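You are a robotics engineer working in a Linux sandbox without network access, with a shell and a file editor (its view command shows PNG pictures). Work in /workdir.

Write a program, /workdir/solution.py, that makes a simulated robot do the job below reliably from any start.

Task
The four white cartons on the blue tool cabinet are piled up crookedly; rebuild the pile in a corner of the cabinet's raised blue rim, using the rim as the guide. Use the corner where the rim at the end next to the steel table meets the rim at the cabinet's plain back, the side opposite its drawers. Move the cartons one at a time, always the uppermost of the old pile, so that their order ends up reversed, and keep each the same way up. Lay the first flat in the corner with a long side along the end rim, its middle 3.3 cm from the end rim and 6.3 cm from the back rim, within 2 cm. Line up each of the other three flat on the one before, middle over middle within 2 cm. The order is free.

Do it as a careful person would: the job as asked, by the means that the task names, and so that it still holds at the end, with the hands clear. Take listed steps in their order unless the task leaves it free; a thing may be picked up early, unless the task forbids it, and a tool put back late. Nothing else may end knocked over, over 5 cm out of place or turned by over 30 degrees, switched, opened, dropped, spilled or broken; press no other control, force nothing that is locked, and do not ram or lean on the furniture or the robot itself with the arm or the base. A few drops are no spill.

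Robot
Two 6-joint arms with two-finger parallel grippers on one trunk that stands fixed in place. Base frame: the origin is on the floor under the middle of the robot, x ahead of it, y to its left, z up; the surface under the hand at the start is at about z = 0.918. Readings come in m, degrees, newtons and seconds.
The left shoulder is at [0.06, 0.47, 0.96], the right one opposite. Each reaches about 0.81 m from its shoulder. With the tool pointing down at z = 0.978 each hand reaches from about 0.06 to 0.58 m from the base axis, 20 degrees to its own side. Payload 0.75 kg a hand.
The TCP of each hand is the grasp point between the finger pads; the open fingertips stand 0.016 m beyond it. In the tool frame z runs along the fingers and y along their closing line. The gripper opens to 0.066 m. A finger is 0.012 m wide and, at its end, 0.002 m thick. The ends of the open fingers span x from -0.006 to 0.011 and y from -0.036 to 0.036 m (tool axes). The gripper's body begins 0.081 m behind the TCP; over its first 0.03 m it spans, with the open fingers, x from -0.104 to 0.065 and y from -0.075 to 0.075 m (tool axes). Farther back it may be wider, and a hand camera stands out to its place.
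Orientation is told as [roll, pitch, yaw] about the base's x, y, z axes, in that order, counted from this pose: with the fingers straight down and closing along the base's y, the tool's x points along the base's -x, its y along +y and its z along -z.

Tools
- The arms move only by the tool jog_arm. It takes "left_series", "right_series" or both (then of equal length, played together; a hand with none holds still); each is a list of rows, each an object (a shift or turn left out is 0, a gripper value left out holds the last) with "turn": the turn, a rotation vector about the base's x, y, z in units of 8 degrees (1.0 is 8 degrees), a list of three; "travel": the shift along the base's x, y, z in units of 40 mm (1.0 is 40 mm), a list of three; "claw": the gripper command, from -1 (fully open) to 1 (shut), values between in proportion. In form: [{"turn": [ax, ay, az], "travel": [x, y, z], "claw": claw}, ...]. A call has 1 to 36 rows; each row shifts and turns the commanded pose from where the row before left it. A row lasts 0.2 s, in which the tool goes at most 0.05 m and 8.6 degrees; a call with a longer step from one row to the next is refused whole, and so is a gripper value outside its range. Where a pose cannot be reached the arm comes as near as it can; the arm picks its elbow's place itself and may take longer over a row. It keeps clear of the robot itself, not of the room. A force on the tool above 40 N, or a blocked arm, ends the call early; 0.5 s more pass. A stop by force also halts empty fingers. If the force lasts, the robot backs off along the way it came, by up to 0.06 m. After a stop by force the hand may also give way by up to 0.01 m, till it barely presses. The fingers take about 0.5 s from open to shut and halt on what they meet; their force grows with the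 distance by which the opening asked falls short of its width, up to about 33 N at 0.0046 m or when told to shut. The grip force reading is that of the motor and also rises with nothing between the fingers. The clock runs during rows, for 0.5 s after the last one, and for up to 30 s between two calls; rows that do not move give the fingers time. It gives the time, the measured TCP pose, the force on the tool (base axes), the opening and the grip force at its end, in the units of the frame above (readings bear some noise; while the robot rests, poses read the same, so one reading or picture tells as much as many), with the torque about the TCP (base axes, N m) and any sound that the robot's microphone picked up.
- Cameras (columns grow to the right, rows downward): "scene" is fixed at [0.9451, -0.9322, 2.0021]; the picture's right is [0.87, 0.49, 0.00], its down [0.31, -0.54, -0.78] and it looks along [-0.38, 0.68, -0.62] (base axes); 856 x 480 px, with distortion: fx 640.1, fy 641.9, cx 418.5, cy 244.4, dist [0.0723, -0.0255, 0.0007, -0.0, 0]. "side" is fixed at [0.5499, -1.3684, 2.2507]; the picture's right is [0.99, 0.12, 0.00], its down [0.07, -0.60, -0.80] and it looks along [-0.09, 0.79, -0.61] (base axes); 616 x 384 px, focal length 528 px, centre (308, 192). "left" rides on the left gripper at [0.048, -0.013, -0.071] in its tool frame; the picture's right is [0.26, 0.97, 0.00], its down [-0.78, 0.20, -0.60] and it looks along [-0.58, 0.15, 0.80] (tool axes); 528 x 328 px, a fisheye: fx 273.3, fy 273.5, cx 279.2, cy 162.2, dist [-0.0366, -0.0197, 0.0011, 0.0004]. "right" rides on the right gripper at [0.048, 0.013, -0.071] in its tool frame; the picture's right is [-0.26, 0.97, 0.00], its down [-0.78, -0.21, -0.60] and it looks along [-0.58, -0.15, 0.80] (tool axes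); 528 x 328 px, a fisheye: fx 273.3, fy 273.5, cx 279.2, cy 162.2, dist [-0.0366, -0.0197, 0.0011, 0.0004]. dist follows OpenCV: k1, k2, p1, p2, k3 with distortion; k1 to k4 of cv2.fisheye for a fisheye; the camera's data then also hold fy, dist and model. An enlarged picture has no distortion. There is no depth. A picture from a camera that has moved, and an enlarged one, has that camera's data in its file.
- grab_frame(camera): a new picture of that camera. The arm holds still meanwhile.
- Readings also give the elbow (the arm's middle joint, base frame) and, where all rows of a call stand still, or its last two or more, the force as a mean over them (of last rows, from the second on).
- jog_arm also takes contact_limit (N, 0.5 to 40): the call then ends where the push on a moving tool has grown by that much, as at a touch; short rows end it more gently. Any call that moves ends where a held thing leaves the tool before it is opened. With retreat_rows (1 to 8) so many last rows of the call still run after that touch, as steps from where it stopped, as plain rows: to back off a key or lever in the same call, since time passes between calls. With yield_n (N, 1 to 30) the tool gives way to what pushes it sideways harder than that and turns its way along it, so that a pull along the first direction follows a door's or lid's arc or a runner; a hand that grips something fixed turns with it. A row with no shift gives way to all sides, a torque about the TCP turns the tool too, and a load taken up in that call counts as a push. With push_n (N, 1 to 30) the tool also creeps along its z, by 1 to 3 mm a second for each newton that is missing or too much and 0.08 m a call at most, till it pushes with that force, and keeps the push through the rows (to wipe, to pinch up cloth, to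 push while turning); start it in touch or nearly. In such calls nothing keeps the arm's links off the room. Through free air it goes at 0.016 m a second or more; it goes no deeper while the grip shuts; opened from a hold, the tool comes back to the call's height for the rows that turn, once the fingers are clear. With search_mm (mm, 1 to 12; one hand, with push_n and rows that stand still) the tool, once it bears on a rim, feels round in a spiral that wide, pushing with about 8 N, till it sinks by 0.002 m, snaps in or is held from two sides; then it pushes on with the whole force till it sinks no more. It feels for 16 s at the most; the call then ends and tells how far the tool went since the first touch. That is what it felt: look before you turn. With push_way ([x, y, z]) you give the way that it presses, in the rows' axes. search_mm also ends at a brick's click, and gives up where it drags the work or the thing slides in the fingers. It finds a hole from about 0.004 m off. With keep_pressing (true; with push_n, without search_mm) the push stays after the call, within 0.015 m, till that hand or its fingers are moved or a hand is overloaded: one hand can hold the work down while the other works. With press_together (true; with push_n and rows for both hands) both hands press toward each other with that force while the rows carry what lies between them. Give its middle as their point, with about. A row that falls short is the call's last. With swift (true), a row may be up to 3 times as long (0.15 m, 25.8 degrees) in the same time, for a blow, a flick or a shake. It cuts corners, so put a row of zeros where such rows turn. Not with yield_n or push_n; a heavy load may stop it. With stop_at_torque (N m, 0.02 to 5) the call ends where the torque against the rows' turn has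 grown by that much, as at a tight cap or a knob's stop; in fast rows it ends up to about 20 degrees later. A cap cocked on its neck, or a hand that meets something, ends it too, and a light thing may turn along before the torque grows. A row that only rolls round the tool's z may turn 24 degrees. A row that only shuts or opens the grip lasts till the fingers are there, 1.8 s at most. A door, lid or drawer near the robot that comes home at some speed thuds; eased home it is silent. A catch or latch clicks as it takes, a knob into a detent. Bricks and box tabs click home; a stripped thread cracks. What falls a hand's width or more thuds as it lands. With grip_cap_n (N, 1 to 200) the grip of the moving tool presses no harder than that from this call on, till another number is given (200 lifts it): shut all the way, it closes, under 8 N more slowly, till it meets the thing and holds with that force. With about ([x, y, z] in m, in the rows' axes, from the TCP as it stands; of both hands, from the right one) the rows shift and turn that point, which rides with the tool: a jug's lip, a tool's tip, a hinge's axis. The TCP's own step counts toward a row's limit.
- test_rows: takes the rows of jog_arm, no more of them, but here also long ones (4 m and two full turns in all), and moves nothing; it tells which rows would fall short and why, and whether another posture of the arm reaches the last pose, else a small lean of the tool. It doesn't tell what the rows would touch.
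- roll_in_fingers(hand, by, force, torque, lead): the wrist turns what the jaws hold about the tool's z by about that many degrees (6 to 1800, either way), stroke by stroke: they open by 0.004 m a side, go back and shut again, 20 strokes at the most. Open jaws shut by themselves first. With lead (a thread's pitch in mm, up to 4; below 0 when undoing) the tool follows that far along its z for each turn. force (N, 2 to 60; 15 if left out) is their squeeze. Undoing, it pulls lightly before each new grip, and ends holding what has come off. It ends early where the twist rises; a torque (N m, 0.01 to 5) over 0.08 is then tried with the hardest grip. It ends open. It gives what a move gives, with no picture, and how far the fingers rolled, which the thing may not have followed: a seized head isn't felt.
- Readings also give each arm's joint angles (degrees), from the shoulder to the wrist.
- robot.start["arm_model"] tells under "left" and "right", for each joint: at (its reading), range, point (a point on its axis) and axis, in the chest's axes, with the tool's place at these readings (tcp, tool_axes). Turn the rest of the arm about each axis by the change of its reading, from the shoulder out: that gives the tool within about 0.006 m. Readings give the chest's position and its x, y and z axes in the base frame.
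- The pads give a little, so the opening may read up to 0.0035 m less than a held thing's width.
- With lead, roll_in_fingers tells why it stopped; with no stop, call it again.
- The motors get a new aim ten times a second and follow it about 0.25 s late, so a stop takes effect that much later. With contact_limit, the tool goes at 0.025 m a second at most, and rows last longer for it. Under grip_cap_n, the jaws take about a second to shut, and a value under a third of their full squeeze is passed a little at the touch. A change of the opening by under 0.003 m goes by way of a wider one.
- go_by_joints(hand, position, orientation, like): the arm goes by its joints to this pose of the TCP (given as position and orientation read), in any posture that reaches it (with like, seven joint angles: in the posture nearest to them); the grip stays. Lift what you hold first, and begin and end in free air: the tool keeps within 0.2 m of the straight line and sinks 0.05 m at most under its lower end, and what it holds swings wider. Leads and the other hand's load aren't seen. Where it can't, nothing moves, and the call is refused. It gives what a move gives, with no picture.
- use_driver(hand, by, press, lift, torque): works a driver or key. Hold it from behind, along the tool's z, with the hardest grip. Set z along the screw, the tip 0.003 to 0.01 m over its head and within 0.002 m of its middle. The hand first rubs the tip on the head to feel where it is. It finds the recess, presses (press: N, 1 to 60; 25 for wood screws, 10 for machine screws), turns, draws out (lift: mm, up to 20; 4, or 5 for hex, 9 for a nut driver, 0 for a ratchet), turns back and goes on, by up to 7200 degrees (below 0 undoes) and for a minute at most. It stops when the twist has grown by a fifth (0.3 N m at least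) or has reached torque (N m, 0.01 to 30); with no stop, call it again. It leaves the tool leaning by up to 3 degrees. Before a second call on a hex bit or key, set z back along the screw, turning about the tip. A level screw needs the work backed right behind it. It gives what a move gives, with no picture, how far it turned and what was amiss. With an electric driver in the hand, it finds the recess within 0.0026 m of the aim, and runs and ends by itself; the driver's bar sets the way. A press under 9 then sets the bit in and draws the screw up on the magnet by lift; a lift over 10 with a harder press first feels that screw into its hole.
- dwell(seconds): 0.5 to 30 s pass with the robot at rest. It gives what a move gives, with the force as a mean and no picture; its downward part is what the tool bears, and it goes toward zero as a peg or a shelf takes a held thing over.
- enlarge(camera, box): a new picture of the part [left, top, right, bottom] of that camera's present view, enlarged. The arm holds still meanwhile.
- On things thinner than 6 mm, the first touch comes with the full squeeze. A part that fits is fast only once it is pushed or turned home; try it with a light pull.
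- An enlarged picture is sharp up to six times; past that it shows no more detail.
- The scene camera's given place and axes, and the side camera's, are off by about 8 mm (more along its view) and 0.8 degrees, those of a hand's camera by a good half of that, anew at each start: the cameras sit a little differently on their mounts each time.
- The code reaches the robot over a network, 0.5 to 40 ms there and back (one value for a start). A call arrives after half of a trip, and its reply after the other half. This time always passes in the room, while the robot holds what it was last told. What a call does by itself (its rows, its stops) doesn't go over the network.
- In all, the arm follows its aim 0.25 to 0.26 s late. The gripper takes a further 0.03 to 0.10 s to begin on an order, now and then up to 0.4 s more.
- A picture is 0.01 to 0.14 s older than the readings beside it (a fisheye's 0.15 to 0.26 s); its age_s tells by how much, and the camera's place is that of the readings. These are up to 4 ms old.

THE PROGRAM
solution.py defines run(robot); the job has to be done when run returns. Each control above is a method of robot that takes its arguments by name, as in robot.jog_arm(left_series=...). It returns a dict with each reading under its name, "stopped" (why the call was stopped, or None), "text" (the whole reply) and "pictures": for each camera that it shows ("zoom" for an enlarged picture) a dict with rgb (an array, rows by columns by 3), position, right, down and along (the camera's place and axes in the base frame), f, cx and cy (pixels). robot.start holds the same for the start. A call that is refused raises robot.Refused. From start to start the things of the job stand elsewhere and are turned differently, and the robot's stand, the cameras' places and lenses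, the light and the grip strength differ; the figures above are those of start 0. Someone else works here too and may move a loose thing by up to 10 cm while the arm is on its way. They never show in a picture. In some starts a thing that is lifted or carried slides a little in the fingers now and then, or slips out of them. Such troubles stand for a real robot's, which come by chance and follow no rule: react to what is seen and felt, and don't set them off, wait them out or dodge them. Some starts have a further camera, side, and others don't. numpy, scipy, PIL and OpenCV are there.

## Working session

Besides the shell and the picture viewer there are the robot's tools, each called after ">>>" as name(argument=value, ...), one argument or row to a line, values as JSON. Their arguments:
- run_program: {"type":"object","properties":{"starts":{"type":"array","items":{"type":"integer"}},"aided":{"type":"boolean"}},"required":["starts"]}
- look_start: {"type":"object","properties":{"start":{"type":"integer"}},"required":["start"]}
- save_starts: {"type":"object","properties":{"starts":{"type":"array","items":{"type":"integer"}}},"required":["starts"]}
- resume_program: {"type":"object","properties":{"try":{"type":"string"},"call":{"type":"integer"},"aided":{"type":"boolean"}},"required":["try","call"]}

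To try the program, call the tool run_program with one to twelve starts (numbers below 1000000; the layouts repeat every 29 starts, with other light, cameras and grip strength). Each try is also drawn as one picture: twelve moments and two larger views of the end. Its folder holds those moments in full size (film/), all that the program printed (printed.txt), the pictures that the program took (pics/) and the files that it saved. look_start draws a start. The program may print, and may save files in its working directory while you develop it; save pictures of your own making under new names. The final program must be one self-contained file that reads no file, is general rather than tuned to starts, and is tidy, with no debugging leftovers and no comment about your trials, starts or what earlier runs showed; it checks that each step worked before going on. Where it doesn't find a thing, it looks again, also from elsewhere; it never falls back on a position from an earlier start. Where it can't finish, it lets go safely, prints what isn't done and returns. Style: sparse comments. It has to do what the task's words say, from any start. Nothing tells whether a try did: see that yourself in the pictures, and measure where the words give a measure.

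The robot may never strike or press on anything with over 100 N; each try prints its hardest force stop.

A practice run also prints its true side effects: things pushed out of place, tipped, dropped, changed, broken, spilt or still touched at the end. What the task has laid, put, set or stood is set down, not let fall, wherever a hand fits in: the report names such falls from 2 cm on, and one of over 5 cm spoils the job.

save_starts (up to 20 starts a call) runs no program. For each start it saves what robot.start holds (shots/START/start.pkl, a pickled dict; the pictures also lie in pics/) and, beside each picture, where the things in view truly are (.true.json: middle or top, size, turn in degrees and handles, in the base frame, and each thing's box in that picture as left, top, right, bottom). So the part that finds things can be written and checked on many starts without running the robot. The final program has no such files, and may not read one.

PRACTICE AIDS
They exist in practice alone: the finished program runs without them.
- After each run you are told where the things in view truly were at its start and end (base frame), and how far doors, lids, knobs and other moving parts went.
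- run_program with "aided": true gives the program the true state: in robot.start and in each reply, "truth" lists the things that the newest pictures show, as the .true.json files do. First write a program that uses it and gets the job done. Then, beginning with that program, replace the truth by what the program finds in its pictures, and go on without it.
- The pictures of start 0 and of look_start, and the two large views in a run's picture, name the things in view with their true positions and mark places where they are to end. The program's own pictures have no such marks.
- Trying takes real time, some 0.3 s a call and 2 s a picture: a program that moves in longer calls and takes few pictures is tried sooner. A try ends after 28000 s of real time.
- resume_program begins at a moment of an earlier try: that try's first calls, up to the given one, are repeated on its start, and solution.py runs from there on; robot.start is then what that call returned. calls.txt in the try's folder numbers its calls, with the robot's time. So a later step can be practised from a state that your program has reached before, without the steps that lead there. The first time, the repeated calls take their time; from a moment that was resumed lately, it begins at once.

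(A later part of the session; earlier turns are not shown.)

```bash
cd /workdir; cat src/p1_vision.py
```

```text
"""Restack four cartons in the rim corner of the tool cabinet.

A wire model of rim, cartons and fingers is fitted to the edges in the pictures. The fit steers the
fingers round each carton and the carton onto its place. What one arm cannot carry all the way is set
down where the other arm can take it.
"""
import contextlib
import itertools
from collections import Counter

import cv2
import numpy as np
from scipy.ndimage import gaussian_filter, grey_closing, map_coordinates
from scipy.spatial.transform import Rotation

CARTON = np.array([0.122, 0.060, 0.040])
MAT = np.array([0.442, 0.662])
MAT_Z = 0.89
RIM_WIDTH = 0.009
RIM_HEIGHT = 0.009
FROM_BACK_RIM = 0.063
FROM_END_RIM = 0.033

DEG = np.pi / 180
EX, EY, EZ = np.eye(3)
TOOL_DOWN = np.diag([-1.0, 1.0, -1.0])
HANDS = ("left", "right")

# Finger outline in the tool frame, y counted outward from the finger's inner face.
FINGER_TIP = np.array([0.0086, 0.0003, 0.016])
FINGER_TIP_FAR = np.array([-0.0015, 0.0, 0.016])
FINGER_BACK = np.array([0.0178, 0.0229, -0.032])
FINGER_ROOT_FAR = np.array([-0.0214, 0.0055, -0.040])
FINGER_HULL = np.array([[0.0095, 0.001, 0.017], [-0.0025, -0.0005, 0.017], [-0.035, 0.008, -0.075],
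                        [0.0190, 0.024, -0.032], [0.026, 0.032, -0.046], [0.026, 0.008, -0.046],
                        [0.020, 0.036, -0.075], [0.020, 0.008, -0.075]])

LIGHT_ON_DARK, ANY_EDGE, BLUE_EDGE = range(3)
BINS = 16


def turn(rotvec):
    return Rotation.from_rotvec(rotvec).as_matrix()


def rotvec(matrix):
    return Rotation.from_matrix(matrix).as_rotvec()


def norm(v):
    return np.sqrt(np.einsum("...i,...i", v, v))


def largest(v):
    return np.maximum(np.maximum(v[..., 0], v[..., 1]), v[..., 2])


def unit(v):
    return v / np.maximum(norm(v), 1e-12)[..., None]


def spread(metres, degrees):
    return np.r_[np.broadcast_to(metres, 3), np.broadcast_to(degrees, 3) * DEG]


class Frame:
    """A pose, given in its parent's frame or else in the room's."""

    def __init__(self, R=None, t=(0, 0, 0), parent=None):
        self.R = np.eye(3) if R is None else np.array(R, float)
        self.t = np.array(t, float)
        self.parent = parent

    def pose(self):
        if self.parent is None:
            return self.R, self.t
        R, t = self.parent.pose()
        return R @ self.R, R @ self.t + t

    def to_room(self, points):
        R, t = self.pose()
        return np.asarray(points) @ R.T + t

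    def to_local(self, points):
        R, t = self.pose()
        return (np.asarray(points) - t) @ R

    def attach(self, parent):
        R, t = self.pose()
        self.parent = parent
        if parent is not None:
            R, t = parent.pose()[0].T @ R, parent.to_local(t)
        self.R, self.t = R, t

    def is_at(self, other, metres, degrees):
        return norm(other.t - self.t) < metres and norm(rotvec(other.R @ self.R.T)) < degrees * DEG

    def rides_on(self, other):
        return self is other or (self.parent is not None and self.parent.rides_on(other))


class Box(Frame):
    def __init__(self, size, R=None, t=(0, 0, 0), parent=None):
        super().__init__(R, t, parent)
        self.half = np.array(size, float) / 2

    def blocks(self, eye, points, reach=1.0, grow=0.0):
        """Which of the sight lines from eye to points pass through the box."""
        start = self.to_local(eye)
        per_metre = 1 / (self.to_local(points) - start + 1e-12)
        middle, half = -start * per_metre, (self.half + grow) * np.abs(per_metre)
        enter, leave = largest(middle - half), -largest(-middle - half)
        return (enter < leave) & (leave > 0) & (enter < reach)

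    def distance(self, points):
        out = np.abs(self.to_local(points)) - self.half
        return norm(np.maximum(out, 0)) + np.minimum(largest(out), 0)

    def corners(self):
        return self.to_room(np.array(list(itertools.product((-1, 1), repeat=3))) * self.half)


def box_edges(half, step):
    """Points along a box's edges with their direction, the normals of the two faces there and an edge number."""
    parts = []
    for axis, sa, sb in itertools.product(range(3), (-1, 1), (-1, 1)):
        along, na, nb = np.eye(3)[axis], sa * np.eye(3)[(axis + 1) % 3], sb * np.eye(3)[(axis + 2) % 3]
        count = max(2, int(2 * half[axis] / step))
        s = (np.arange(count) + 0.5) / count * 2 - 1
        points = (na + nb) * half + np.outer(s * (half[axis] - 0.001), along)
        parts.append([points] + [np.tile(v, (count, 1)) for v in (along, na, nb)] + [np.full(count, len(parts))])
    return [np.concatenate(column) for column in zip(*parts)]


CARTON_EDGES = box_edges(CARTON / 2, 0.002)
SPARSE_EDGES = box_edges(CARTON / 2, 0.019)


class Cabinet(Frame):
    """Origin in the middle of the mat; x runs from the plain back to the drawers, y away from the steel table."""

    def __init__(self, x, y, yaw):
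        super().__init__(turn(EZ * yaw), (x, y, MAT_Z))
        self.rims = []
        for axis, sign in itertools.product((0, 1), (-1, 1)):
            size = np.r_[MAT + 2 * RIM_WIDTH, 2 * RIM_HEIGHT]
            size[axis] = RIM_WIDTH
            self.rims.append(Box(size, t=np.eye(3)[axis] * sign * (MAT[axis] + RIM_WIDTH) / 2, parent=self))

    def over_mat(self, points, margin=0.0):
        return (np.abs(self.to_local(points)[..., :2]) < MAT / 2 + margin).all(-1)

    def rim_lines(self, eye, step=0.004):
        """The rim's outline from eye: near sides show against the mat, far sides against the room."""
        eye = self.to_local(eye)
        parts = []
        for axis, sign in itertools.product((0, 1), (-1, 1)):
            out, along = sign * np.eye(3)[axis], np.eye(3)[1 - axis]
            s = np.arange(-MAT[1 - axis] / 2 + step, MAT[1 - axis] / 2, step)
            beyond = eye @ out - MAT[axis] / 2
            lines = [(0.0, out)] if beyond > -0.3 * eye[2] else []
            lines += [(RIM_WIDTH, -out)] if beyond < 0 else []
            for offset, blue_side in lines:
                points = out * (MAT[axis] / 2 + offset) + EZ * RIM_HEIGHT + np.outer(s, along)
                parts.append([self.to_room(points), np.tile(self.R @ along, (len(s), 1)),
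                              np.tile(self.R @ blue_side, (len(s), 1)), np.full(len(s), len(parts))])
        return [np.concatenate(column) for column in zip(*parts)]


class View:
    """A picture together with the frame of the camera that took it."""

    def __init__(self, picture, camera):
        self.camera = camera
        self.focal = np.array([picture["f"], picture.get("fy", picture["f"])])
        self.centre = np.array([picture["cx"], picture["cy"]])
        self.model = picture.get("model")
        self.dist = np.array(picture.get("dist", np.zeros(5)))
        self.rgb = picture["rgb"]
        self.size = np.array(self.rgb.shape[1::-1])
        rgb = cv2.GaussianBlur(self.rgb.astype(np.float32), (0, 0), 0.8)
        self.grey = rgb.mean(2)
        balance = np.median((rgb[..., 2] + 2) / (rgb[..., 0] + 2))
        self.blue = rgb[..., 2] / np.clip(balance, 0.9, 1.4) - rgb[..., 0]
        self.hidden = np.zeros(self.grey.shape, np.uint8)
        self.screens = []
        self._maps = None

    def project(self, points):
        p = self.camera.to_local(points)
        k = self.dist
        if self.model == "fisheye":
            side = np.maximum(norm(p[..., :2]), 1e-9)
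            angle = np.arctan2(side, p[..., 2])
            valid = angle < 1.1
            a2 = np.minimum(angle, 1.5) ** 2
            xy = p[..., :2] * (angle * (1 + a2 * (k[0] + a2 * (k[1] + a2 * (k[2] + a2 * k[3])))) / side)[..., None]
        else:
            xy = p[..., :2] / np.maximum(p[..., 2:], 1e-3)
            r2 = (xy ** 2).sum(-1)
            valid = (p[..., 2] > 0.01) & (r2 < 2.5)
            r2 = np.minimum(r2, 2.5)
            x, y = xy[..., 0], xy[..., 1]
            skew = np.stack([2 * k[2] * x * y + k[3] * (r2 + 2 * x * x), k[2] * (r2 + 2 * y * y) + 2 * k[3] * x * y], -1)
            xy = xy * (1 + r2 * (k[0] + r2 * (k[1] + r2 * k[4])))[..., None] + skew
        return xy * self.focal + self.centre - 0.5, valid

    def pixel(self, uv):
        return tuple(np.clip(np.rint(uv[..., i]), 0, self.size[i] - 1).astype(int) for i in (1, 0))

    def in_picture(self, uv, margin=3):
        return ((uv > margin) & (uv < self.size - 1 - margin)).all(-1)

    def sees(self, points, boxes=()):
        uv, valid = self.project(points)
        valid &= self.in_picture(uv) & (self.hidden[self.pixel(uv)] == 0)
        eye = self.camera.pose()[1]
        for box in (*boxes, *self.screens):
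            valid &= ~box.blocks(eye, points, 0.999)
        return uv, valid

    def hide_fingers(self, tool, gap):
        for side in (-1, 1):
            hull = (FINGER_HULL + EY * gap / 2) * [1, side, 1]
            s = np.linspace(0, 1, 12)[:, None]
            for a, b, c in itertools.combinations(hull, 3):
                outline = np.concatenate([a + s * (b - a), b + s * (c - b), c + s * (a - c)])
                uv = self.project(tool.to_room(outline))[0]
                cv2.fillPoly(self.hidden, [np.rint(uv).astype(np.int32)], 1)
        self.hidden = cv2.dilate(self.hidden, np.ones((3, 3), np.uint8))
        self._maps = None

    def edge_maps(self):
        """Distance to the nearest edge pixel, for each kind of edge and each direction."""
        if self._maps is None:
            level = cv2.GaussianBlur(self.grey, (0, 0), 2.0) + 25
            self._maps = np.empty((3, BINS) + self.grey.shape, np.uint8)
            for kind, image, least in ((LIGHT_ON_DARK, self.grey, 0.05), (ANY_EDGE, self.grey, 0.014),
                                       (BLUE_EDGE, self.blue, 0.02)):
                gx, gy = (cv2.Sobel(image, cv2.CV_32F, i, 1 - i) / 8 for i in (1, 0))
                ridge = cv2.Canny((gx * 64).astype(np.int16), (gy * 64).astype(np.int16), 32, 32, L2gradient=True)
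                rows, cols = np.nonzero((ridge > 0) & (np.hypot(gx, gy) > least * level) & (self.hidden == 0))
                angle = np.arctan2(gy[rows, cols], gx[rows, cols]) * BINS / (2 * np.pi)
                period = BINS // 2 if kind == ANY_EDGE else BINS
                for b in range(period):
                    near = np.abs((angle - b + period / 2) % period - period / 2) < 0.9
                    mask = np.ones(image.shape, np.uint8)
                    mask[rows[near], cols[near]] = 0
                    self._maps[kind, b::period] = 3 * np.minimum(cv2.distanceTransform(mask, cv2.DIST_L2, 5), 85)
        return self._maps

    def edge_distance(self, uv, normal, kind):
        direction = np.rint(np.arctan2(normal[..., 1], normal[..., 0]) * BINS / (2 * np.pi)).astype(int) % BINS
        return self.edge_maps()[(kind, direction) + self.pixel(uv)] / np.float32(3)

    def edge_offsets(self, uv, normal, kind, reach):
        """Offset along each normal to the best edge within reach pixels, and that edge's strength from 0 to 1."""
        steps = np.arange(-np.ceil(reach.max()) - 2, np.ceil(reach.max()) + 2.1, 0.5)
        along = normal[:, ::-1] * [1, -1]
        at = (uv[:, None, None] + steps[None, :, None, None] * normal[:, None, None]
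              + np.array([-1.5, 0, 1.5])[None, None, :, None] * along[:, None, None])
        grey, blue = (map_coordinates(image, [at[..., 1], at[..., 0]], order=1, mode="nearest").mean(2)
                      for image in (self.grey, self.blue))
        profile = np.where((kind == BLUE_EDGE)[:, None], blue, grey)
        slope = (profile[:, 4:] - profile[:, :-4]) / 2
        slope = np.where((kind == ANY_EDGE)[:, None], np.abs(slope), slope)
        contrast = slope / (grey[:, 2:-2] + 25) / np.array([0.05, 0.014, 0.02])[kind][:, None]
        steps = steps[3:-3]
        before, here, after = slope[:, :-2], slope[:, 1:-1], slope[:, 2:]
        contrast = np.where((here >= before) & (here > after) & (contrast[:, 1:-1] > 0.6), contrast[:, 1:-1], 0)
        merit = np.sqrt(contrast) * np.exp(-(steps / reach[:, None]) ** 2) * (np.abs(steps) <= reach[:, None])
        best = (np.arange(len(uv)), merit.argmax(1))
        bend = np.maximum(2 * here[best] - before[best] - after[best], 1e-6)
        offset = steps[best[1]] + np.clip(0.25 * (after[best] - before[best]) / bend, -0.25, 0.25)
        return offset, np.where(merit[best] > 0, np.minimum(contrast[best] / 1.5, 1), 0)


class Samples:
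    """Points on the model's edges that one view should show, thinned to a few pixels apart."""

    def __init__(self, view, owner, points, along, inward, kind, line, error, boxes=()):
        uv, keep = view.sees(points, boxes)
        slope = np.stack([view.project(points + 1e-5 * e)[0] - uv for e in np.eye(3)], -1) / 1e-5
        normal = unit(np.einsum("nij,nj->ni", slope, along))[:, ::-1] * [1, -1]
        normal *= np.where(np.einsum("ni,nij,nj->n", normal, slope, inward) < 0, -1, 1)[:, None]
        gap = np.minimum(np.r_[0, norm(np.diff(uv, axis=0))], 50)
        keep &= np.diff(np.cumsum(gap) // 5, prepend=-1) > 0
        self.view, self.owner = view, owner
        self.points, self.uv, self.slope, self.normal = points[keep], uv[keep], slope[keep], normal[keep]
        self.kind, self.line = np.broadcast_to(kind, len(points))[keep], line[keep]
        self.scale = view.focal[0] / norm(self.points - view.camera.pose()[1])
        self.sigma = np.hypot(0.6, error * self.scale)
        # Errors along one edge go together, so a long edge counts for less than its samples.
        self.weight = 1 / np.sqrt(1 + np.bincount(self.line, minlength=1)[self.line] / 6)

    def jacobian(self, frames):
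        J = np.zeros((len(self.uv), 2, 6 * len(frames)))
        for i, frame in enumerate(frames):
            sign = int(self.owner.rides_on(frame)) - int(self.view.camera.rides_on(frame))
            if sign:
                axes = np.eye(3) if frame.parent is None else frame.parent.pose()[0]
                lever = (self.points - frame.pose()[1])[:, None]
                J[..., 6 * i:6 * i + 6] = sign * np.concatenate(
                    [self.slope @ axes, np.cross(lever, self.slope) @ axes], -1)
        return J


def carton_edges(view, R, centres, edges, cabinet, others):
    """For a carton at each centre: its edge points, their inward direction and kind, and which of them face the camera."""
    eye = view.camera.pose()[1]
    local, _, na, nb = (column @ R.T for column in edges[:4])
    points = centres[..., None, :] + local
    way = points - eye
    fa, fb = (-(unit(way) * n).sum(-1) for n in (na, nb))
    outline = np.minimum(fa, fb) < 0
    shown = np.where(outline, np.maximum(fa, fb) > 0, np.minimum(fa, fb) > 0.05)
    behind = eye + way * ((cabinet.t[2] - eye[2]) / np.minimum(way[..., 2:], -1e-6))
    on_dark = outline & cabinet.over_mat(behind, -0.005)
    for other in others:
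        on_dark &= ~other.blocks(eye, points, np.inf, 0.002)
    return points, -np.where((fa > fb)[..., None], nb, na), np.where(on_dark, LIGHT_ON_DARK, ANY_EDGE), shown


def shrunk(boxes):
    return [Box(2 * box.half - 0.002, *box.pose()) for box in boxes]


def carton_samples(view, carton, cabinet, others):
    R, centre = carton.pose()
    points, inward, kind, shown = carton_edges(view, R, centre, CARTON_EDGES, cabinet, others)
    samples = Samples(view, carton, points[shown], CARTON_EDGES[1][shown] @ R.T, inward[shown], kind[shown],
                      CARTON_EDGES[4][shown], 0.0004, shrunk(others) + cabinet.rims)
    ray = centre - view.camera.pose()[1]
    if norm(ray) > 0.8:
        # From afar a carton's size in the picture is too rough a measure of its distance.
        samples.slope -= (samples.slope @ unit(ray))[..., None] * unit(ray)
    return samples


def scene_samples(views, cabinet, cartons):
    found = []
    for view in views:
        points, along, blue_side, line = cabinet.rim_lines(view.camera.pose()[1])
        found.append(Samples(view, cabinet, points, along, blue_side, BLUE_EDGE, line, 0.0008, cartons))
        found += [carton_samples(view, c, cabinet, [o for o in cartons if o is not c]) for c in cartons]
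    return [s for s in found if len(s.uv)]


def finger_samples(view, tool, gap):
    s = np.linspace(0.04, 0.96, 40)[:, None]
    parts = []
    for side in (-1, 1):
        for a, b, outward in ((FINGER_TIP, FINGER_BACK, EX + EY), (FINGER_TIP_FAR, FINGER_ROOT_FAR, -EX),
                              (FINGER_TIP, FINGER_TIP_FAR, EZ)):
            parts.append([(a + s * (b - a) + EY * gap / 2) * [1, side, 1], np.tile((b - a) * [1, side, 1], (len(s), 1)),
                          np.tile(outward * [1, side, 1], (len(s), 1)), np.full(len(s), len(parts))])
    points, along, outward, line = (np.concatenate(column) for column in zip(*parts))
    R = tool.pose()[0]
    return [Samples(view, tool, tool.to_room(points), along @ R.T, outward @ R.T, LIGHT_ON_DARK, line, 0.0002)]


class Fit:
    """Moves frames, each within its spread, till the model's edges lie on those in the pictures."""

    def __init__(self, sampler, spreads):
        self.sampler = sampler
        self.frames = list(spreads)
        self.sigma = np.maximum(np.concatenate([spreads[f] for f in self.frames]), 1e-7)
        self.origin = [(f.R.copy(), f.t.copy()) for f in self.frames]
        self.x = np.zeros(len(self.sigma))
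        self.matches = []

    def apply(self, x):
        self.x = x
        for frame, (R, t), step in zip(self.frames, self.origin, (x * self.sigma).reshape(-1, 6)):
            frame.R, frame.t = turn(step[3:]) @ R, t + step[:3]
        return self

    def search(self, tries=40, width=24.0, seed=0):
        """Coarse alignment from many random starts; gives the distinct outcomes, best first."""
        samples = self.sampler()
        size = len(self.x)
        if not samples:
            return [self.x]
        J = [(s.jacobian(self.frames) * self.sigma).astype(np.float32) for s in samples]
        across = [np.einsum("ni,nij->nj", s.normal, j) for s, j in zip(samples, J)]
        X = np.random.default_rng(seed).normal(size=(tries, size)) * min(1.0, width / 24)
        X[0] = 0
        for w in np.geomspace(width, 2.5, 10):
            H, g, score = np.tile(np.eye(size), (tries, 1, 1)), -(X + self.x), 0.0
            for s, j, a in zip(samples, J, across):
                uv = s.uv + (j @ X.T).transpose(2, 0, 1)
                d, ahead, behind = (s.view.edge_distance(uv + k * 1.5 * s.normal, s.normal, s.kind) for k in (0, 1, -1))
                trust = s.weight * np.where(s.kind == ANY_EDGE, 0.4, 1) * s.view.in_picture(uv, 0)
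                pull = trust / (1 + (d / w) ** 2) ** 2 / (w / 2) ** 2
                H += (a.T * pull[:, None]) @ a
                g += (pull * d * np.clip((behind - ahead) / 3, -1, 1)) @ a
                score += (trust / (1 + (d / (1.5 + s.sigma)) ** 2)).sum(1)
            X += np.linalg.solve(H, g[..., None])[..., 0]
        X += self.x
        everything = np.concatenate(across)
        best = []
        for x in X[np.argsort(0.5 * (X ** 2).sum(1) - score)]:
            if all(np.percentile(np.abs(everything @ (x - other)), 90) > 3 for other in best):
                best.append(x)
        return best

    def refine(self, reaches=(6, 4, 3, 2.5)):
        size = len(self.x)
        for reach in reaches:
            samples = self.sampler()
            if not samples:
                self.matches = []
                return self
            J = np.concatenate([np.einsum("ni,nij->nj", s.normal, s.jacobian(self.frames)) for s in samples]) * self.sigma
            found = [s.view.edge_offsets(s.uv, s.normal, s.kind, reach + s.sigma) for s in samples]
            offset, strength = (np.concatenate(column) for column in zip(*found))
            sigma = np.concatenate([s.sigma for s in samples])
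            trust = strength * np.concatenate([s.weight for s in samples])
            step = np.zeros(size)
            for slack in (reach / 2, reach / 4, 0.0, 0.0):
                width = np.hypot(sigma, slack)
                weight = trust / (1 + ((offset - J @ step) / (1.5 * width)) ** 2) ** 2 / width ** 2
                H = np.eye(size) + (J.T * weight) @ J
                step = np.linalg.solve(H, J.T @ (weight * offset) - self.x)
            self.apply(self.x + step)
        hit = (np.abs(offset - J @ step) < 0.5 + 1.5 * sigma) * strength
        self.matches = list(zip(samples, np.split(hit, np.cumsum([len(s.uv) for s in samples])[:-1])))
        return self

    def merit(self):
        gain = sum((s.weight * np.where(s.kind == ANY_EDGE, 0.6 * (hit - 0.2), hit - 0.4)).sum() for s, hit in self.matches)
        return gain - 0.5 * (self.x ** 2).sum()

    def solve(self, tries=40, keep=3, width=24.0):
        outcomes = []
        for x in self.search(tries, width)[:keep]:
            self.apply(x).apply(self.search(4, 8.0)[0]).refine((5, 3))
            outcomes.append((self.merit(), self.x))
        return self.apply(max(outcomes, key=lambda o: o[0])[1]).refine((3, 2.5))

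    def support(self, owner, view=None):
        """Share of an object's edges in sight that were found, and how many samples that rests on."""
        parts = [(s.weight * np.where(s.kind == ANY_EDGE, 0.5, 1), hit) for s, hit in self.matches
                 if s.owner is owner and view in (None, s.view)]
        total = sum(w.sum() for w, _ in parts)
        return (sum(w @ hit for w, hit in parts) / total if total else 0.0), sum(len(w) for w, _ in parts)

    def shows(self, owner, views, least, unseen):
        """The best support among the views that hold at least so many of an object's samples."""
        return max((share for share, count in (self.support(owner, view) for view in views) if count >= least), default=unseen)


def widening(fits, quality):
    """Tries one (fit, tries, width) after another till the quality is good; keeps the best if that will do."""
    outcomes = []
    for fit, tries, width in fits:
        outcomes.append((quality(fit.solve(tries, 3, width)), len(outcomes), fit, fit.x))
        fit.apply(0 * fit.x)
        if outcomes[-1][0] > 0.85:
            break
    best, _, fit, x = max(outcomes, key=lambda outcome: outcome[0] - 0.05 * outcome[1])
    if best > 0.6:
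        fit.apply(x)
    return best > 0.6


def grid(*axes):
    return np.stack(np.meshgrid(*axes, indexing="ij"), -1).reshape(-1, len(axes))


def surface(size, centre=(0, 0, 0), step=0.02):
    points = grid(*[np.linspace(-1, 1, 2 + int(side / step)) for side in size])
    return points[np.abs(points).max(1) > 0.999] * size / 2 + centre


def edge_match(view, points, along, inward, kind, slack, boxes=()):
    """How well each model point lies on a like edge (0 to 1) given slack metres, and whether it is in sight."""
    uv, seen = view.sees(points, boxes)
    normal = unit(view.project(points + 1e-4 * along)[0] - uv)[..., ::-1] * [1, -1]
    normal *= np.where(((view.project(points + 1e-4 * inward)[0] - uv) * normal).sum(-1) < 0, -1, 1)[..., None]
    width = 1 + slack * view.focal[0] / norm(points - view.camera.pose()[1])
    return 1 / (1 + (view.edge_distance(uv, normal, kind) / width) ** 2), seen


def guess_cabinet(views):
    """The pose, with the back toward the robot, at which the rim's outline lies best on blue edges."""
    best = (-np.inf, None)
    for step, shifts, yaws in ((0.03, grid(np.arange(0.3, 0.9, 0.03), np.arange(-0.5, 0.8, 0.03)), np.arange(-30, 31, 6)),
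                               (0.01, grid(*[np.arange(-0.04, 0.041, 0.01)] * 2), np.arange(-6, 7, 2))):
        x, y, yaw = best[1] or (0, 0, 0)
        for angle in yaw + yaws * DEG:
            cabinet = Cabinet(0, 0, angle)
            points, along, blue_side, _ = cabinet.rim_lines(EZ, 0.05)
            points = points + np.c_[shifts + [x, y], np.zeros(len(shifts))][:, None]
            score = sum(np.multiply(*edge_match(view, points, along, blue_side, BLUE_EDGE, step / 2)).sum(1) for view in views)
            best = max(best, (score.max(), (*(shifts[score.argmax()] + [x, y]), angle)), key=lambda b: b[0])
        best = (-np.inf, best[1])
    return Cabinet(*best[1])


def light_level(view, cabinet):
    """The grey above which a pixel is not mat."""
    points = cabinet.to_room(np.c_[grid(*[np.linspace(-0.48, 0.48, 25)] * 2) * MAT, np.zeros(625)])
    uv, seen = view.sees(points)
    return 1.35 * np.median(view.grey[view.pixel(uv[seen])]) + 15 if seen.any() else 0.0


UPRIGHT, ON_SIDE, ON_END = np.eye(3), turn(EX * np.pi / 2), turn(EY * np.pi / 2)
FLAT_LIES = (UPRIGHT, ON_SIDE, ON_END)
LEANING_LIES = [turn(axis * angle * DEG) @ lie
                for axis, lie in ((EX, UPRIGHT), (EY, UPRIGHT), (EY, ON_SIDE)) for angle in (22, 45, 68)]


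def up_axis(R):
    """The carton's own axis that points most nearly up."""
    i = np.abs(R[2]).argmax()
    return np.eye(3)[i] * np.sign(R[2, i])


def tilt_of(R):
    return np.arccos(min(1.0, np.abs(R[2]).max()))


def levelled(R):
    return turn(unit(np.cross(R @ up_axis(R), EZ)) * tilt_of(R)) @ R


def half_height(R):
    return np.abs(R[2]) @ CARTON / 2


def freedom(carton, metres, degrees):
    """The spread of a carton at rest: one that lies flat can only slide and swivel."""
    if tilt_of(carton.R) < 0.1 * DEG:
        return spread((metres, metres, 0), (0, 0, degrees))
    return spread(metres, degrees)


def guess_carton(views, cabinet, others, lie, floor, spots, step, count):
    """The likeliest distinct poses for one more carton that lies like this at the height of floor, over these spots."""
    centres = np.c_[spots, np.full(len(spots), floor + half_height(lie))]
    centres = centres[cabinet.over_mat(centres, 0.01)]
    for other in others:
        centres = centres[other.distance(centres) > 0.012]
    core = grid(*[(-0.009, 0.009)] * 3)
    in_sight = np.zeros(len(centres), bool)
    light = np.ones(len(centres), bool)
    for view in views:
        uv, seen = view.sees(centres[:, None] + core, others)
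        in_sight |= seen.any(1)
        light &= (seen & (view.grey[view.pixel(uv)] < light_level(view, cabinet))).mean(1) < 0.6
    centres = centres[in_sight & light]
    if not len(centres):
        return []
    yaws = np.arange(0, 180, 7.5) * DEG if tilt_of(lie) < DEG else np.arange(0, 360, 12) * DEG
    scores = np.zeros((len(yaws), len(centres)))
    for score, yaw in zip(scores, yaws):
        R = turn(EZ * yaw) @ lie
        for view in views:
            points, inward, kind, shown = carton_edges(view, R, centres, SPARSE_EDGES, cabinet, others)
            match, seen = edge_match(view, points, SPARSE_EDGES[1] @ R.T, inward, kind, step / 3, shrunk(others))
            score += (shown * seen * np.where(kind == ANY_EDGE, 0.7 * (match - 0.25), match - 0.3)).sum(1)
    found = []
    while len(found) < count and scores.max() > 0:
        i, j = np.unravel_index(scores.argmax(), scores.shape)
        found.append(Box(CARTON, turn(EZ * yaws[i]) @ lie, centres[j]))
        scores[np.outer(np.abs(np.sin(yaws - yaws[i])) < 0.2, norm(centres - centres[j]) < 0.015)] = 0
    return found


def fit_carton(views, cabinet, others, guesses, free=False):
    """Each guess refined, as (merit, support, carton), best first."""
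    outcomes = []
    for guess in guesses:
        carton = Box(CARTON, guess.R, guess.t)
        fit = Fit(lambda: [s for s in (carton_samples(v, carton, cabinet, others) for v in views) if len(s.uv)],
                  {carton: spread(0.005, 8) if free else freedom(carton, 0.006, 6)})
        fit.apply(fit.search(8, 12.0)[0]).refine((5, 3, 2.5))
        outcomes.append((fit.merit(), fit.support(carton)[0], carton))
    return sorted(outcomes, key=lambda o: -o[0])


def around(centre, radius, step):
    offsets = grid(*[np.arange(-radius, radius + step / 2, step)] * 2)
    return centre[:2] + offsets[norm(offsets) <= radius + step / 2]


def find_cartons(views, cabinet, others, lie, floor, spots, step, count=3):
    return fit_carton(views, cabinet, others, guess_carton(views, cabinet, others, lie, floor, spots, step, count))


def find_under(views, cabinet, others, top, count):
    """A pile of so many cartons from this one down."""
    pile = [top] + [Box(CARTON, top.R, top.t - EZ * CARTON[2] * i) for i in range(1, count)]
    for i in 2 * list(range(1, count)):
        found = find_cartons(views, cabinet, others + pile[:i] + pile[i + 1:], UPRIGHT, pile[i].t[2] - CARTON[2] / 2,
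                             around(top.t, 0.02, 0.004), 0.004, 4)
        pile[i] = max([(0.0, 0.0, pile[i]), *found], key=lambda f: f[0] - (norm(f[2].t[:2] - top.t[:2]) / 0.018) ** 4)[2]
    return pile


def take_pose(carton, seen):
    """Moves a carton to where one was seen, by the least turn that looks the same."""
    alike = (seen.R * signs for signs in ((1, 1, 1), (1, -1, -1), (-1, 1, -1), (-1, -1, 1)))
    carton.R, carton.t = max(alike, key=lambda R: (R * carton.R).sum()), seen.t.copy()


def labels(views, carton, others):
    """The print on each long side in sight, as a unit vector; read backward, it is the print upside down."""
    x, z = np.meshgrid(np.linspace(-0.042, 0.042, 57), np.linspace(-0.014, 0.014, 29))
    for view, side in itertools.product(views, (-1, 1)):
        points = carton.to_room(np.stack([side * x, np.full_like(x, side * CARTON[1] / 2), z], -1))
        uv, seen = view.sees(points, shrunk(others))
        if side * unit(carton.to_local(view.camera.pose()[1]))[1] > 0.25 and seen.mean() > 0.9:
            grey = map_coordinates(view.grey, [uv[..., 1], uv[..., 0]], order=1, mode="nearest")
            ink = gaussian_filter(grey_closing(grey, (13, 3)) - grey, (1.5, 2.5)).ravel()
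            yield unit(ink - ink.mean())
```

```bash
cd /workdir; cat src/p2_arm.py src/p3_scene.py
```

```text
SHOULDERS = {"left": np.array([0.06, 0.47, 0.96]), "right": np.array([0.06, -0.47, 0.96])}
UPPER_ARM, FOREARM, WRIST = 0.3059, 0.3, 0.2
# Joint order: base turn, upper arm from upright, elbow bend, wrist roll, wrist bend, tool roll.
PLAN_LIMITS = np.array([[-150, -60, 20, -150, 12, -160], [150, 76, 150, 150, 121, 160]]) * DEG
AIM_LIMITS = np.array([[-172, -88, 14, -172, -100, -172], [172, 80, 162, 172, 124, 172]]) * DEG
# How far the joints may be from their readings, followed by the spread of the shoulder's place.
OFFSET_SPREAD = np.r_[np.array([0.9, 0.15, 0.15, 2.3, 1.1, 2.0]) * DEG, spread((0.01, 0.01, 0.003), 0.4)]
OPEN_GAP = 0.066
PAD = np.array([0.0035, 0.0, 0.016])
# Sizes and middles of the finger rail, the hand camera, the housing opposite it and the wrist.
HAND_PARTS = (((0.07, 0.152, 0.045), (0, 0, -0.0925)), ((0.036, 0.056, 0.034), (0.048, 0, -0.083)),
              ((0.09, 0.056, 0.055), (-0.075, 0, -0.1025)), ((0.074, 0.074, 0.115), (0, 0, -0.1675)))


class Trouble(Exception):
    """A step went wrong; the job can go on after a new look."""


class Halt(Exception):
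    """The job cannot go on."""


def about(axis, angles):
    angles = np.asarray(angles, float)
    return turn(np.outer(angles.ravel(), axis)).reshape(angles.shape + (3, 3))


def limited(vector, length):
    return unit(vector) * min(norm(vector), length)


def joint_angles(hand, R, t, least_bend=0.0):
    wrist = t - WRIST * R[..., 2] - SHOULDERS[hand]
    cosine = (norm(wrist) ** 2 - UPPER_ARM ** 2 - FOREARM ** 2) / (2 * UPPER_ARM * FOREARM)
    bend = np.arccos(np.clip(cosine, -1, np.cos(least_bend)))
    base = np.arctan2(wrist[..., 1], wrist[..., 0])
    lift = (np.arctan2(norm(wrist[..., :2]), wrist[..., 2])
            - np.arctan2(FOREARM * np.sin(bend), UPPER_ARM + FOREARM * np.cos(bend)))
    M = np.swapaxes(about(EZ, base) @ about(EY, lift + bend), -1, -2) @ R
    return np.stack([base, lift, bend, np.arctan2(M[..., 1, 2], M[..., 0, 2]), np.arccos(np.clip(M[..., 2, 2], -1, 1)),
                     np.arctan2(M[..., 2, 1], -M[..., 2, 0])], -1)


def links(hand, q):
    """Axes and far end of the upper arm, the forearm and the tool."""
    q = np.moveaxis(q, -1, 0)
    upper = about(EZ, q[0]) @ about(EY, q[1])
    fore = upper @ about(EY, q[2])
    tool = fore @ about(EZ, q[3]) @ about(EY, q[4]) @ about(EZ, q[5])
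    elbow = SHOULDERS[hand] + UPPER_ARM * upper[..., 2]
    wrist = elbow + FOREARM * fore[..., 2]
    return (upper, elbow), (fore, wrist), (tool, wrist + WRIST * tool[..., 2])


def joint_room(q):
    return np.minimum(q - PLAN_LIMITS[0], PLAN_LIMITS[1] - q).min(-1)


def friction_lag(q):
    """How far each joint trails its aim while it turns; at the shoulder this grows with the reach."""
    reach = np.abs(UPPER_ARM * np.sin(q[..., 1]) + FOREARM * np.sin(q[..., 1] + q[..., 2]))
    return np.stack(np.broadcast_arrays(0.1, 0.2 + 2.1 * reach, 0.3, 0.12, 0.2, 0.1), -1) * DEG


def paced(q, rows):
    """A path of joint angles resampled row by row, with a soft start and stop; rows is what each step may take."""
    effort = np.r_[0, np.cumsum(np.maximum(rows, np.abs(np.diff(q, axis=0)).max(1) / (8 * DEG)))]
    count = int(effort[-1] + min(effort[-1], 2)) + 1
    speed = np.minimum(1, np.minimum(np.arange(count) + 0.5, count - 0.5 - np.arange(count)) / 2)
    times = np.r_[0, np.cumsum(speed)] / speed.sum() * effort[-1]
    return np.stack([np.interp(times, effort, column) for column in q.T], -1)


def with_lead(q):
    """Aims that run ahead of each joint by what friction holds it back, and ease off at the end."""
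    aims, sense = [], np.zeros(6)
    for i, lag in enumerate(friction_lag(q)):
        ahead = q[i:] - q[i]
        clear = np.abs(ahead) > 0.2 * lag
        sense = np.where(clear.any(0), np.sign(ahead[clear.argmax(0), range(6)]), sense)
        aims.append(q[i] + sense * lag)
    return np.array([*aims, aims[-1], q[-1]])


def camera_frame(picture):
    axes = np.array([picture["right"], picture["down"], picture["along"]]).T
    return Frame(turn(rotvec(axes)), picture["position"])


class Arm:
    """One arm. Its tool frame is where the pictures put the tool, which is not quite where the motors do."""

    def __init__(self, robot, hand):
        self.robot, self.hand = robot, hand
        self.tool = Frame()
        self.sightings = {}
        self.offsets = np.zeros(6)
        self.rest = Frame()
        self.mount = None
        self.load = None
        self.read(robot.start)
        self.aim = self.reading

    def read(self, reply):
        R = Rotation.from_euler("xyz", reply[self.hand + "_orientation"], degrees=True).as_matrix() @ TOOL_DOWN
        self.reading = Frame(R, reply[self.hand + "_position"])
        self.q = joint_angles(self.hand, self.reading.R, self.reading.t)
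        self.gap = reply[self.hand + "_finger_gap"]
        self.tool.R, self.tool.t = self.pose_at(self.q)

    def pose_at(self, q):
        R, t = links(self.hand, q + self.offsets)[2]
        return self.rest.R @ R, t + self.rest.t

    def joints_for(self, R, t):
        return joint_angles(self.hand, self.rest.R.T @ R, t - self.rest.t, AIM_LIMITS[0, 2]) - self.offsets

    def accept_tool(self):
        """Explains the tool poses seen so far by offsets of the joints, and keeps what is left of the latest."""
        R, t = links(self.hand, self.q + 1e-5 * np.eye(6))[2]
        slopes = np.c_[t - self.reading.t, rotvec(R @ self.reading.R.T)].T / 1e-5
        seen = np.r_[self.tool.t - self.reading.t, rotvec(self.tool.R @ self.reading.R.T)]
        self.sightings[tuple(np.rint(self.q / 0.4))] = np.c_[slopes, np.eye(6), seen] / spread(0.002, 0.35)[:, None]
        rows = np.concatenate([*self.sightings.values(), np.c_[np.diag(1 / OFFSET_SPREAD), np.zeros(12)]])
        self.offsets = np.linalg.lstsq(rows[:, :-1], rows[:, -1], rcond=None)[0][:6]
        R, t = links(self.hand, self.q + self.offsets)[2]
        self.rest = Frame(self.tool.R @ R.T, self.tool.t - t)

    def boxes(self):
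        R, t = self.tool.pose()
        fingers = [((0.03, 0.02, 0.097), (0, side * (self.gap / 2 + 0.01), -0.0325)) for side in (-1, 1)]
        parts = [Box(size, R, t + R @ centre) for size, centre in (*fingers, *HAND_PARTS)]
        return parts + [Box((0.08, 0.08, 0.36), axes, end - 0.15 * axes[:, 2]) for axes, end in links(self.hand, self.q)[:2]]

    def holds(self):
        return self.gap > CARTON[2] - 0.008

    def check(self, reply):
        self.read(reply)
        if reply["stopped"]:
            self.aim = self.reading
            raise Trouble(f"the {self.hand} arm was {reply['stopped']}")
        if self.load is not None and not self.holds():
            raise Trouble("a carton has left the fingers")

    def jog(self, rows):
        for first in range(0, len(rows), 36):
            self.check(self.robot.jog_arm(**{self.hand + "_series": rows[first:first + 36]}))

    def path(self, poses):
        """Close-set joint angles from here through the poses."""
        stops = [self.q] + [self.joints_for(pose.R, pose.t) for pose in poses]
        steps = (np.linspace(a, b, 3 + int(np.abs(b - a).max() / (1.5 * DEG)))[1:] for a, b in zip(stops, stops[1:]))
        return np.concatenate([[self.q], *steps])

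    def follow(self, poses, pace=0.035):
        """Goes through the poses at pace metres a row, keeping the present sag of the arm under its aim."""
        sag = Frame(turn(limited(rotvec(self.aim.R @ self.reading.R.T), 4 * DEG)), limited(self.aim.t - self.reading.t, 0.025))
        q = self.path(poses)
        q = with_lead(paced(q, norm(np.diff(self.pose_at(q)[1], axis=0)) / pace))
        rows = []
        for R, t in zip(*links(self.hand, np.clip(q, *AIM_LIMITS))[2]):
            aim = Frame(sag.R @ R, t + sag.t)
            shift, swing = (aim.t - self.aim.t) / 0.04, rotvec(aim.R @ self.aim.R.T) / (8 * DEG)
            parts = 1 + int(max(norm(shift) / 1.2, norm(swing) / 1.05))
            rows += [{"travel": (shift / parts).tolist(), "turn": (swing / parts).tolist()}] * parts
            self.aim = aim
        self.jog(rows)

    def shift(self, by, pace):
        self.follow([Frame(self.tool.R, self.tool.t + by)], pace)

    def settle(self, pose, tolerance, tries=3):
        for _ in range(tries):
            if self.tool.is_at(pose, tolerance, 1.5):
                break
            self.follow([pose], 0.012)
            if not self.tool.is_at(pose, 0.025, 6):
                raise Trouble(f"the {self.hand} arm does not get where it is sent")

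    def centre_on(self, carton, axis, tolerance):
        """Brings the pads over the carton's middle plane, if it can by the base joint, which has the least friction."""
        across, shoulder = carton.R @ axis, SHOULDERS[self.hand]
        for _ in range(4):
            pad = self.tool.to_room(PAD)
            off, lever = (pad - carton.t) @ across, np.cross(EZ, pad - shoulder) @ across
            if abs(off) < tolerance:
                break
            if abs(lever) > 0.15:
                swing = turn(EZ * -off / lever)
                self.follow([Frame(swing @ self.tool.R, shoulder + swing @ (self.tool.t - shoulder))])
            else:
                self.shift(-off * across, 0.012)

    def set_claw(self, claw):
        self.jog([{"claw": claw}] * 4)

    def let_go(self):
        carton, self.load = self.load, None
        carton.attach(None)
        return carton

    def look(self):
        self.check(self.robot.dwell(seconds=0.5))
        picture = self.robot.grab_frame(camera=self.hand)["pictures"][self.hand]
        mount = self.mount
        if mount is None:
            mount = camera_frame(picture)
            mount.attach(self.reading)
        view = View(picture, Frame(mount.R, mount.t, self.tool))
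        if self.mount is not None:
            view.hide_fingers(self.tool, self.gap)
        return view

    def calibrate(self):
        """Places the hand camera by the outline of the open fingers; gives the view, or None if they don't show well."""
        view = self.look()
        fit = Fit(lambda: finger_samples(view, self.tool, self.gap), {view.camera: spread(0.0045, 0.4)}).solve()
        share, count = fit.support(self.tool)
        if share < 0.7 or count < 20:
            return None
        self.mount = Frame(view.camera.R, view.camera.t)
        view.hide_fingers(self.tool, self.gap)
        return view


def rests_on(upper, lower):
    return upper.t[2] > lower.t[2] + 0.015 and lower.distance(np.r_[upper.t[:2], lower.t[2]]) < 0.01


class Scene:
    """Where the cabinet and the cartons are, kept up from the pictures."""

    def __init__(self, robot, arms):
        self.robot, self.arms = robot, arms
        self.names = [name for name in ("scene", "side") if name in robot.start["pictures"]]
        self.wide = {}
        self.cabinet = None
        self.order = []
        self.lost = []
        self.label = None

    @property
    def cartons(self):
        return [carton for carton in self.order if carton not in self.lost]

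    def others(self, carton):
        return [other for other in self.cartons if other is not carton]

    def cover(self, carton):
        return [other for other in self.others(carton) if other.parent is None and rests_on(other, carton)]

    def floor_under(self, carton):
        t = carton.pose()[1]
        return max([MAT_Z] + [other.t[2] + half_height(other.R) for other in self.others(carton)
                              if other.t[2] < t[2] and other.distance(np.r_[t[:2], other.t[2]]) < 0.01])

    def corner(self, level=0):
        place = (FROM_BACK_RIM - MAT[0] / 2, FROM_END_RIM - MAT[1] / 2, (level + 0.5) * CARTON[2])
        return Box(CARTON, self.cabinet.R, self.cabinet.to_room(place))

    def obstacles(self, but=None):
        """What the hands have to keep clear of; the space over the steel table counts as taken."""
        if not self.order:
            return [Box((1.0, 3.0, 2.14), t=(0.77, 0, 0))]
        body = Box((*(MAT + 2 * RIM_WIDTH), 1.0), t=(0, 0, -0.5), parent=self.cabinet)
        table = [Box((1.0, 1.0, 1.0), t=(0.5 - MAT[0] / 2, -0.5 - beyond - MAT[1] / 2, height - 0.5), parent=self.cabinet)
                 for beyond, height in ((0.08, 0.06), (0.22, 0.32))]
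        return [body, *table, *self.cabinet.rims, *self.others(but)]

    def fixed_view(self, picture, camera):
        view = View(picture, camera)
        view.screens = [box for arm in self.arms for box in arm.boxes()]
        return view

    def close_ups(self, centre, radius=0.13):
        views = []
        for name, wide in self.wide.items():
            uv, valid = wide.project(centre)
            if valid and wide.in_picture(uv):
                zoom = np.clip(wide.size[1] / 2 * norm(centre - wide.camera.t) / (radius * wide.focal[1]), 1, 6)
                size = np.ceil(wide.size / zoom)
                corner = np.clip(np.rint(uv - size / 2), 0, wide.size - size)
                box = [int(v) for v in (*corner, *(corner + size))]
                picture = self.robot.enlarge(camera=name, box=box)["pictures"]["zoom"]
                views.append(self.fixed_view(picture, Frame(parent=wide.camera)))
        return views

    def fit(self, views, spreads, more=()):
        shaky = {view.camera: spread(0.0015, 0.05) for view in views
                 if any(view.camera.parent is wide.camera for wide in self.wide.values())}
        return Fit(lambda: scene_samples(views, self.cabinet, [*self.cartons, *more]), {**shaky, **spreads})

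    def survey(self, extra):
        """Finds the cabinet and the old pile, and ties the cameras to them."""
        self.order = []
        for name in self.names:
            picture = self.robot.grab_frame(camera=name)["pictures"][name]
            self.wide[name] = self.fixed_view(picture, camera_frame(picture))
        wide = list(self.wide.values())
        self.cabinet = guess_cabinet(wide + extra)
        cameras = {**{view.camera: spread(0.008, 0.6) for view in wide}, **{view.camera: spread(0.01, 3.5) for view in extra}}
        fit = self.fit(wide + extra, {self.cabinet: spread((0.02, 0.02, 0), (0, 0, 2)), **cameras}).solve()
        if fit.support(self.cabinet)[0] < 0.5:
            return False
        place = (UPRIGHT, MAT_Z + 3 * CARTON[2], around(self.cabinet.t, 0.4, 0.01))
        pile, close = self.find_more(wide + extra, extra, [place], 4, {camera: spread(0.004, 0.3) for camera in cameras})
        self.order = pile if len(pile) == 4 else []
        prints = [label for carton in self.order for label in labels(close, carton, self.others(carton))]
        if prints:
            self.label = unit(sum(prints) - sum(prints)[::-1])
        return bool(self.order)

    def find_more(self, views, extra, places, most, cameras):
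        """The unknown carton that shows best at these places (lie, floor, spots), those under it, and close views."""
        known = self.cartons
        found = sorted((outcome for place in places for outcome in find_cartons(views, self.cabinet, known, *place, 0.01, 3)),
                       key=lambda outcome: -outcome[0])
        for _ in range(2):
            if not found or found[0][1] < 0.3:
                break
            centre = found[0][2].t
            guesses = [carton for _, _, carton in found if norm(carton.t - centre) < 0.07][:8]
            found = [outcome for outcome in found if norm(outcome[2].t - centre) >= 0.07]
            close = self.close_ups(centre - EZ * (centre[2] - self.floor_under(guesses[0])) / 2) + extra
            fits = fit_carton(close, self.cabinet, known, [guess for guess in guesses if tilt_of(guess.R) < DEG])
            if known:
                fits += [(merit - 2 - 0.1 * abs(merit), share, carton)
                         for merit, share, carton in fit_carton(close, self.cabinet, known, guesses, free=True)]
            top = max(fits, key=lambda outcome: outcome[0])[2]
            self.fit(views + close, {top: freedom(top, 0.004, 3), **cameras}, [top]).solve(12, 2, 12.0)
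            count = 1 + round((top.t[2] - half_height(top.R) - self.floor_under(top)) / CARTON[2])
            pile = find_under(close, self.cabinet, known, top, min(count, most) if tilt_of(top.R) < DEG else 1)
            final = self.fit(views + close, {**{carton: freedom(carton, 0.003, 2) for carton in pile}, **cameras}, pile).refine()
            if final.shows(top, close, 20, 0) > 0.65 and np.mean([final.support(carton)[0] for carton in pile]) > 0.5:
                return pile, close
        return [], []

    def likely_places(self):
        """Where lost cartons may lie: any way on the mat, flat on another, or piled on each other."""
        floors = [(MAT_Z, around(self.cabinet.t, 0.4, 0.01))]
        leaning = [(lie, *floors[0]) for lie in LEANING_LIES]
        floors += [(top.t[2] + half_height(top.R), around(top.t, 0.06, 0.01)) for top in self.cartons if not self.cover(top)]
        return (leaning + [(lie, *floor) for floor in floors for lie in FLAT_LIES]
                + [(UPRIGHT, z + i * CARTON[2], spots) for z, spots in floors for i in range(1, len(self.lost))])

    def read_label(self, carton, views):
        """Turns the carton's frame over if its print shows that it lies the other way up."""
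        if self.label is not None:
            scores = [label @ self.label for label in labels(views, carton, self.others(carton))]
            if max(scores, key=abs, default=0) < -0.25:
                carton.R = carton.R @ turn(EX * np.pi)

    def confirm(self, carton, views):
        """Whether a carton at rest shows at or near its place, as far as it is in sight; brings the place up to date."""
        before = Frame(carton.R, carton.t)
        if tilt_of(carton.R) < DEG and not self.cover(carton):
            others = self.others(carton)
            guesses = guess_carton(views, self.cabinet, others, carton.R, carton.t[2] - half_height(carton.R),
                                   around(carton.t, 0.035, 0.005), 0.005, 3)
            fits = fit_carton(views, self.cabinet, others, [carton, *guesses])
            take_pose(carton, max(fits, key=lambda f: f[0] - norm(f[2].t - before.t) / 0.005)[2])
        fit = self.fit(views, {carton: freedom(carton, 0.004, 3)}).solve(12, 2, 12.0)
        if fit.shows(carton, views, 15, 0) < 0.65:
            carton.R, carton.t = before.R, before.t
        return fit.shows(carton, views, 15, 1) >= 0.65

    def search(self, extra):
        """Finds the lost cartons and checks the others from the top down; those that have gone are lost in turn."""
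        views = self.close_ups(self.cabinet.t, 0.3) + extra
        last, close = {}, []
        for checking in (True, False):
            while self.lost:
                found, near = self.find_more(views, extra, self.likely_places(), len(self.lost), {})
                if not found:
                    break
                close += near
                for seen in found:
                    carton = self.lost.pop()
                    last.setdefault(carton, Frame(carton.R, carton.t))
                    carton.R, carton.t = seen.R, seen.t
            known = sorted(self.cartons, key=lambda c: -c.t[2]) if checking else []
            for carton in known:
                if not self.confirm(carton, views + close) and not self.cover(carton):
                    self.lost.append(carton)
        found = [Frame(carton.R, carton.t) for carton in last if carton not in self.lost]
        last.update({carton: Frame(carton.R, carton.t) for carton in self.lost if carton not in last})
        owners = min(itertools.permutations(last, len(found)),
                     key=lambda owners: sum(norm(last[a].t - b.t) ** 2 for a, b in zip(owners, found)))
        self.lost = [carton for carton in last if carton not in owners]
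        for carton, pose in last.items():
            carton.R, carton.t = pose.R, pose.t
        for carton, seen in zip(owners, found):
            take_pose(carton, seen)
        for carton in owners:
            self.read_label(carton, close)
        return not self.lost

    def place_tool(self, arm, view):
        """Fixes a tool from afar, by the rim."""
        fit = self.fit([view], {arm.tool: spread((0.018, 0.018, 0.008), 3.5)}).solve(120, 4, 40.0)
        share, count = fit.support(self.cabinet)
        if share < 0.5 or count < 20:
            fit.apply(0 * fit.x)
            return False
        arm.accept_tool()
        return True

    def watch(self, arm, carton, rough=True, close_ups=False):
        """Fixes the tool and a carton at rest against each other with the hand camera."""
        views = [arm.look()] + (self.close_ups(carton.t) if close_ups else [])
        beside = {other: freedom(other, 0.001, 0.7) for other in self.others(carton) if close_ups}
        fits = ((self.fit(views, {arm.tool: spread(*tool), carton: freedom(carton, *own), **beside}), tries, width)
                for tool, own, tries, width in (((0.003, 1), (0.0015, 1), 12, 12.0), ((0.006, 2), (0.003, 2), 40, 24.0),
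                                                ((0.009, 3), (0.012, 8), 100, 36.0))[rough:])
        if not widening(fits, lambda fit: min(fit.shows(carton, views[:1], 12, 0), 0.1 + fit.shows(carton, views[1:], 25, 1),
                                              0.15 + fit.shows(self.cabinet, views[:1], 25, 1))):
            raise Trouble("a carton is not where it was")
        if close_ups:
            tilting = self.fit(views, {arm.tool: spread(0.005, 1.5), carton: spread(0.005, 8)}).solve(30, 3, 20.0)
            if tilt_of(carton.R) < 3 * DEG:
                tilting.apply(0 * tilting.x)
            self.read_label(carton, views)
        arm.accept_tool()

    def watch_load(self, arm, close_ups=False, bases=(), floor=None):
        """Fixes the held carton in the tool, however it has slid, and the tool in the room.

        The bases must still show where they were. If the carton rests on a floor, that gives its height.
        """
        carton = arm.load
        views = [arm.look()] + (self.close_ups(carton.pose()[1] - EZ * 0.03) if close_ups else [])
        fits = ((Fit(lambda: [carton_samples(views[0], carton, self.cabinet, self.others(carton))],
                     {carton: spread((metres, 0.001, metres), (2, degrees, 2))}), tries, 24.0)
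                for metres, degrees, tries in ((0.005, 5, 40), (0.012, 15, 120)))
        if not widening(fits, lambda fit: fit.shows(carton, views[:1], 10, 0)):
            raise Trouble("the carton is not seen between the fingers")
        free = np.ones(3)
        if floor is not None:
            R, t = carton.pose()
            arm.tool.t, free = arm.tool.t + EZ * (floor + half_height(R) - t[2]), np.array([1.5, 1.5, 0.2])
        fits = ((self.fit(views, {arm.tool: spread(metres * free, degrees), carton: spread(0.001, 0.5)}), tries, width)
                for metres, degrees, tries, width in ((0.0035, 1.5, 20, 20.0), (0.009, 3, 80, 36.0)))
        if widening(fits, lambda fit: 0.1 + min(fit.shows(carton, views[1:], 25, 1), fit.shows(self.cabinet, views[:1], 25, 1))):
            arm.accept_tool()
        if bases:
            fit = self.fit(views, {arm.tool: spread(0, 0)}).refine((3, 2.5))
            if min(fit.shows(base, views, 30, 1) for base in bases) < 0.4:
                raise Trouble("the new pile is not where it was")
```

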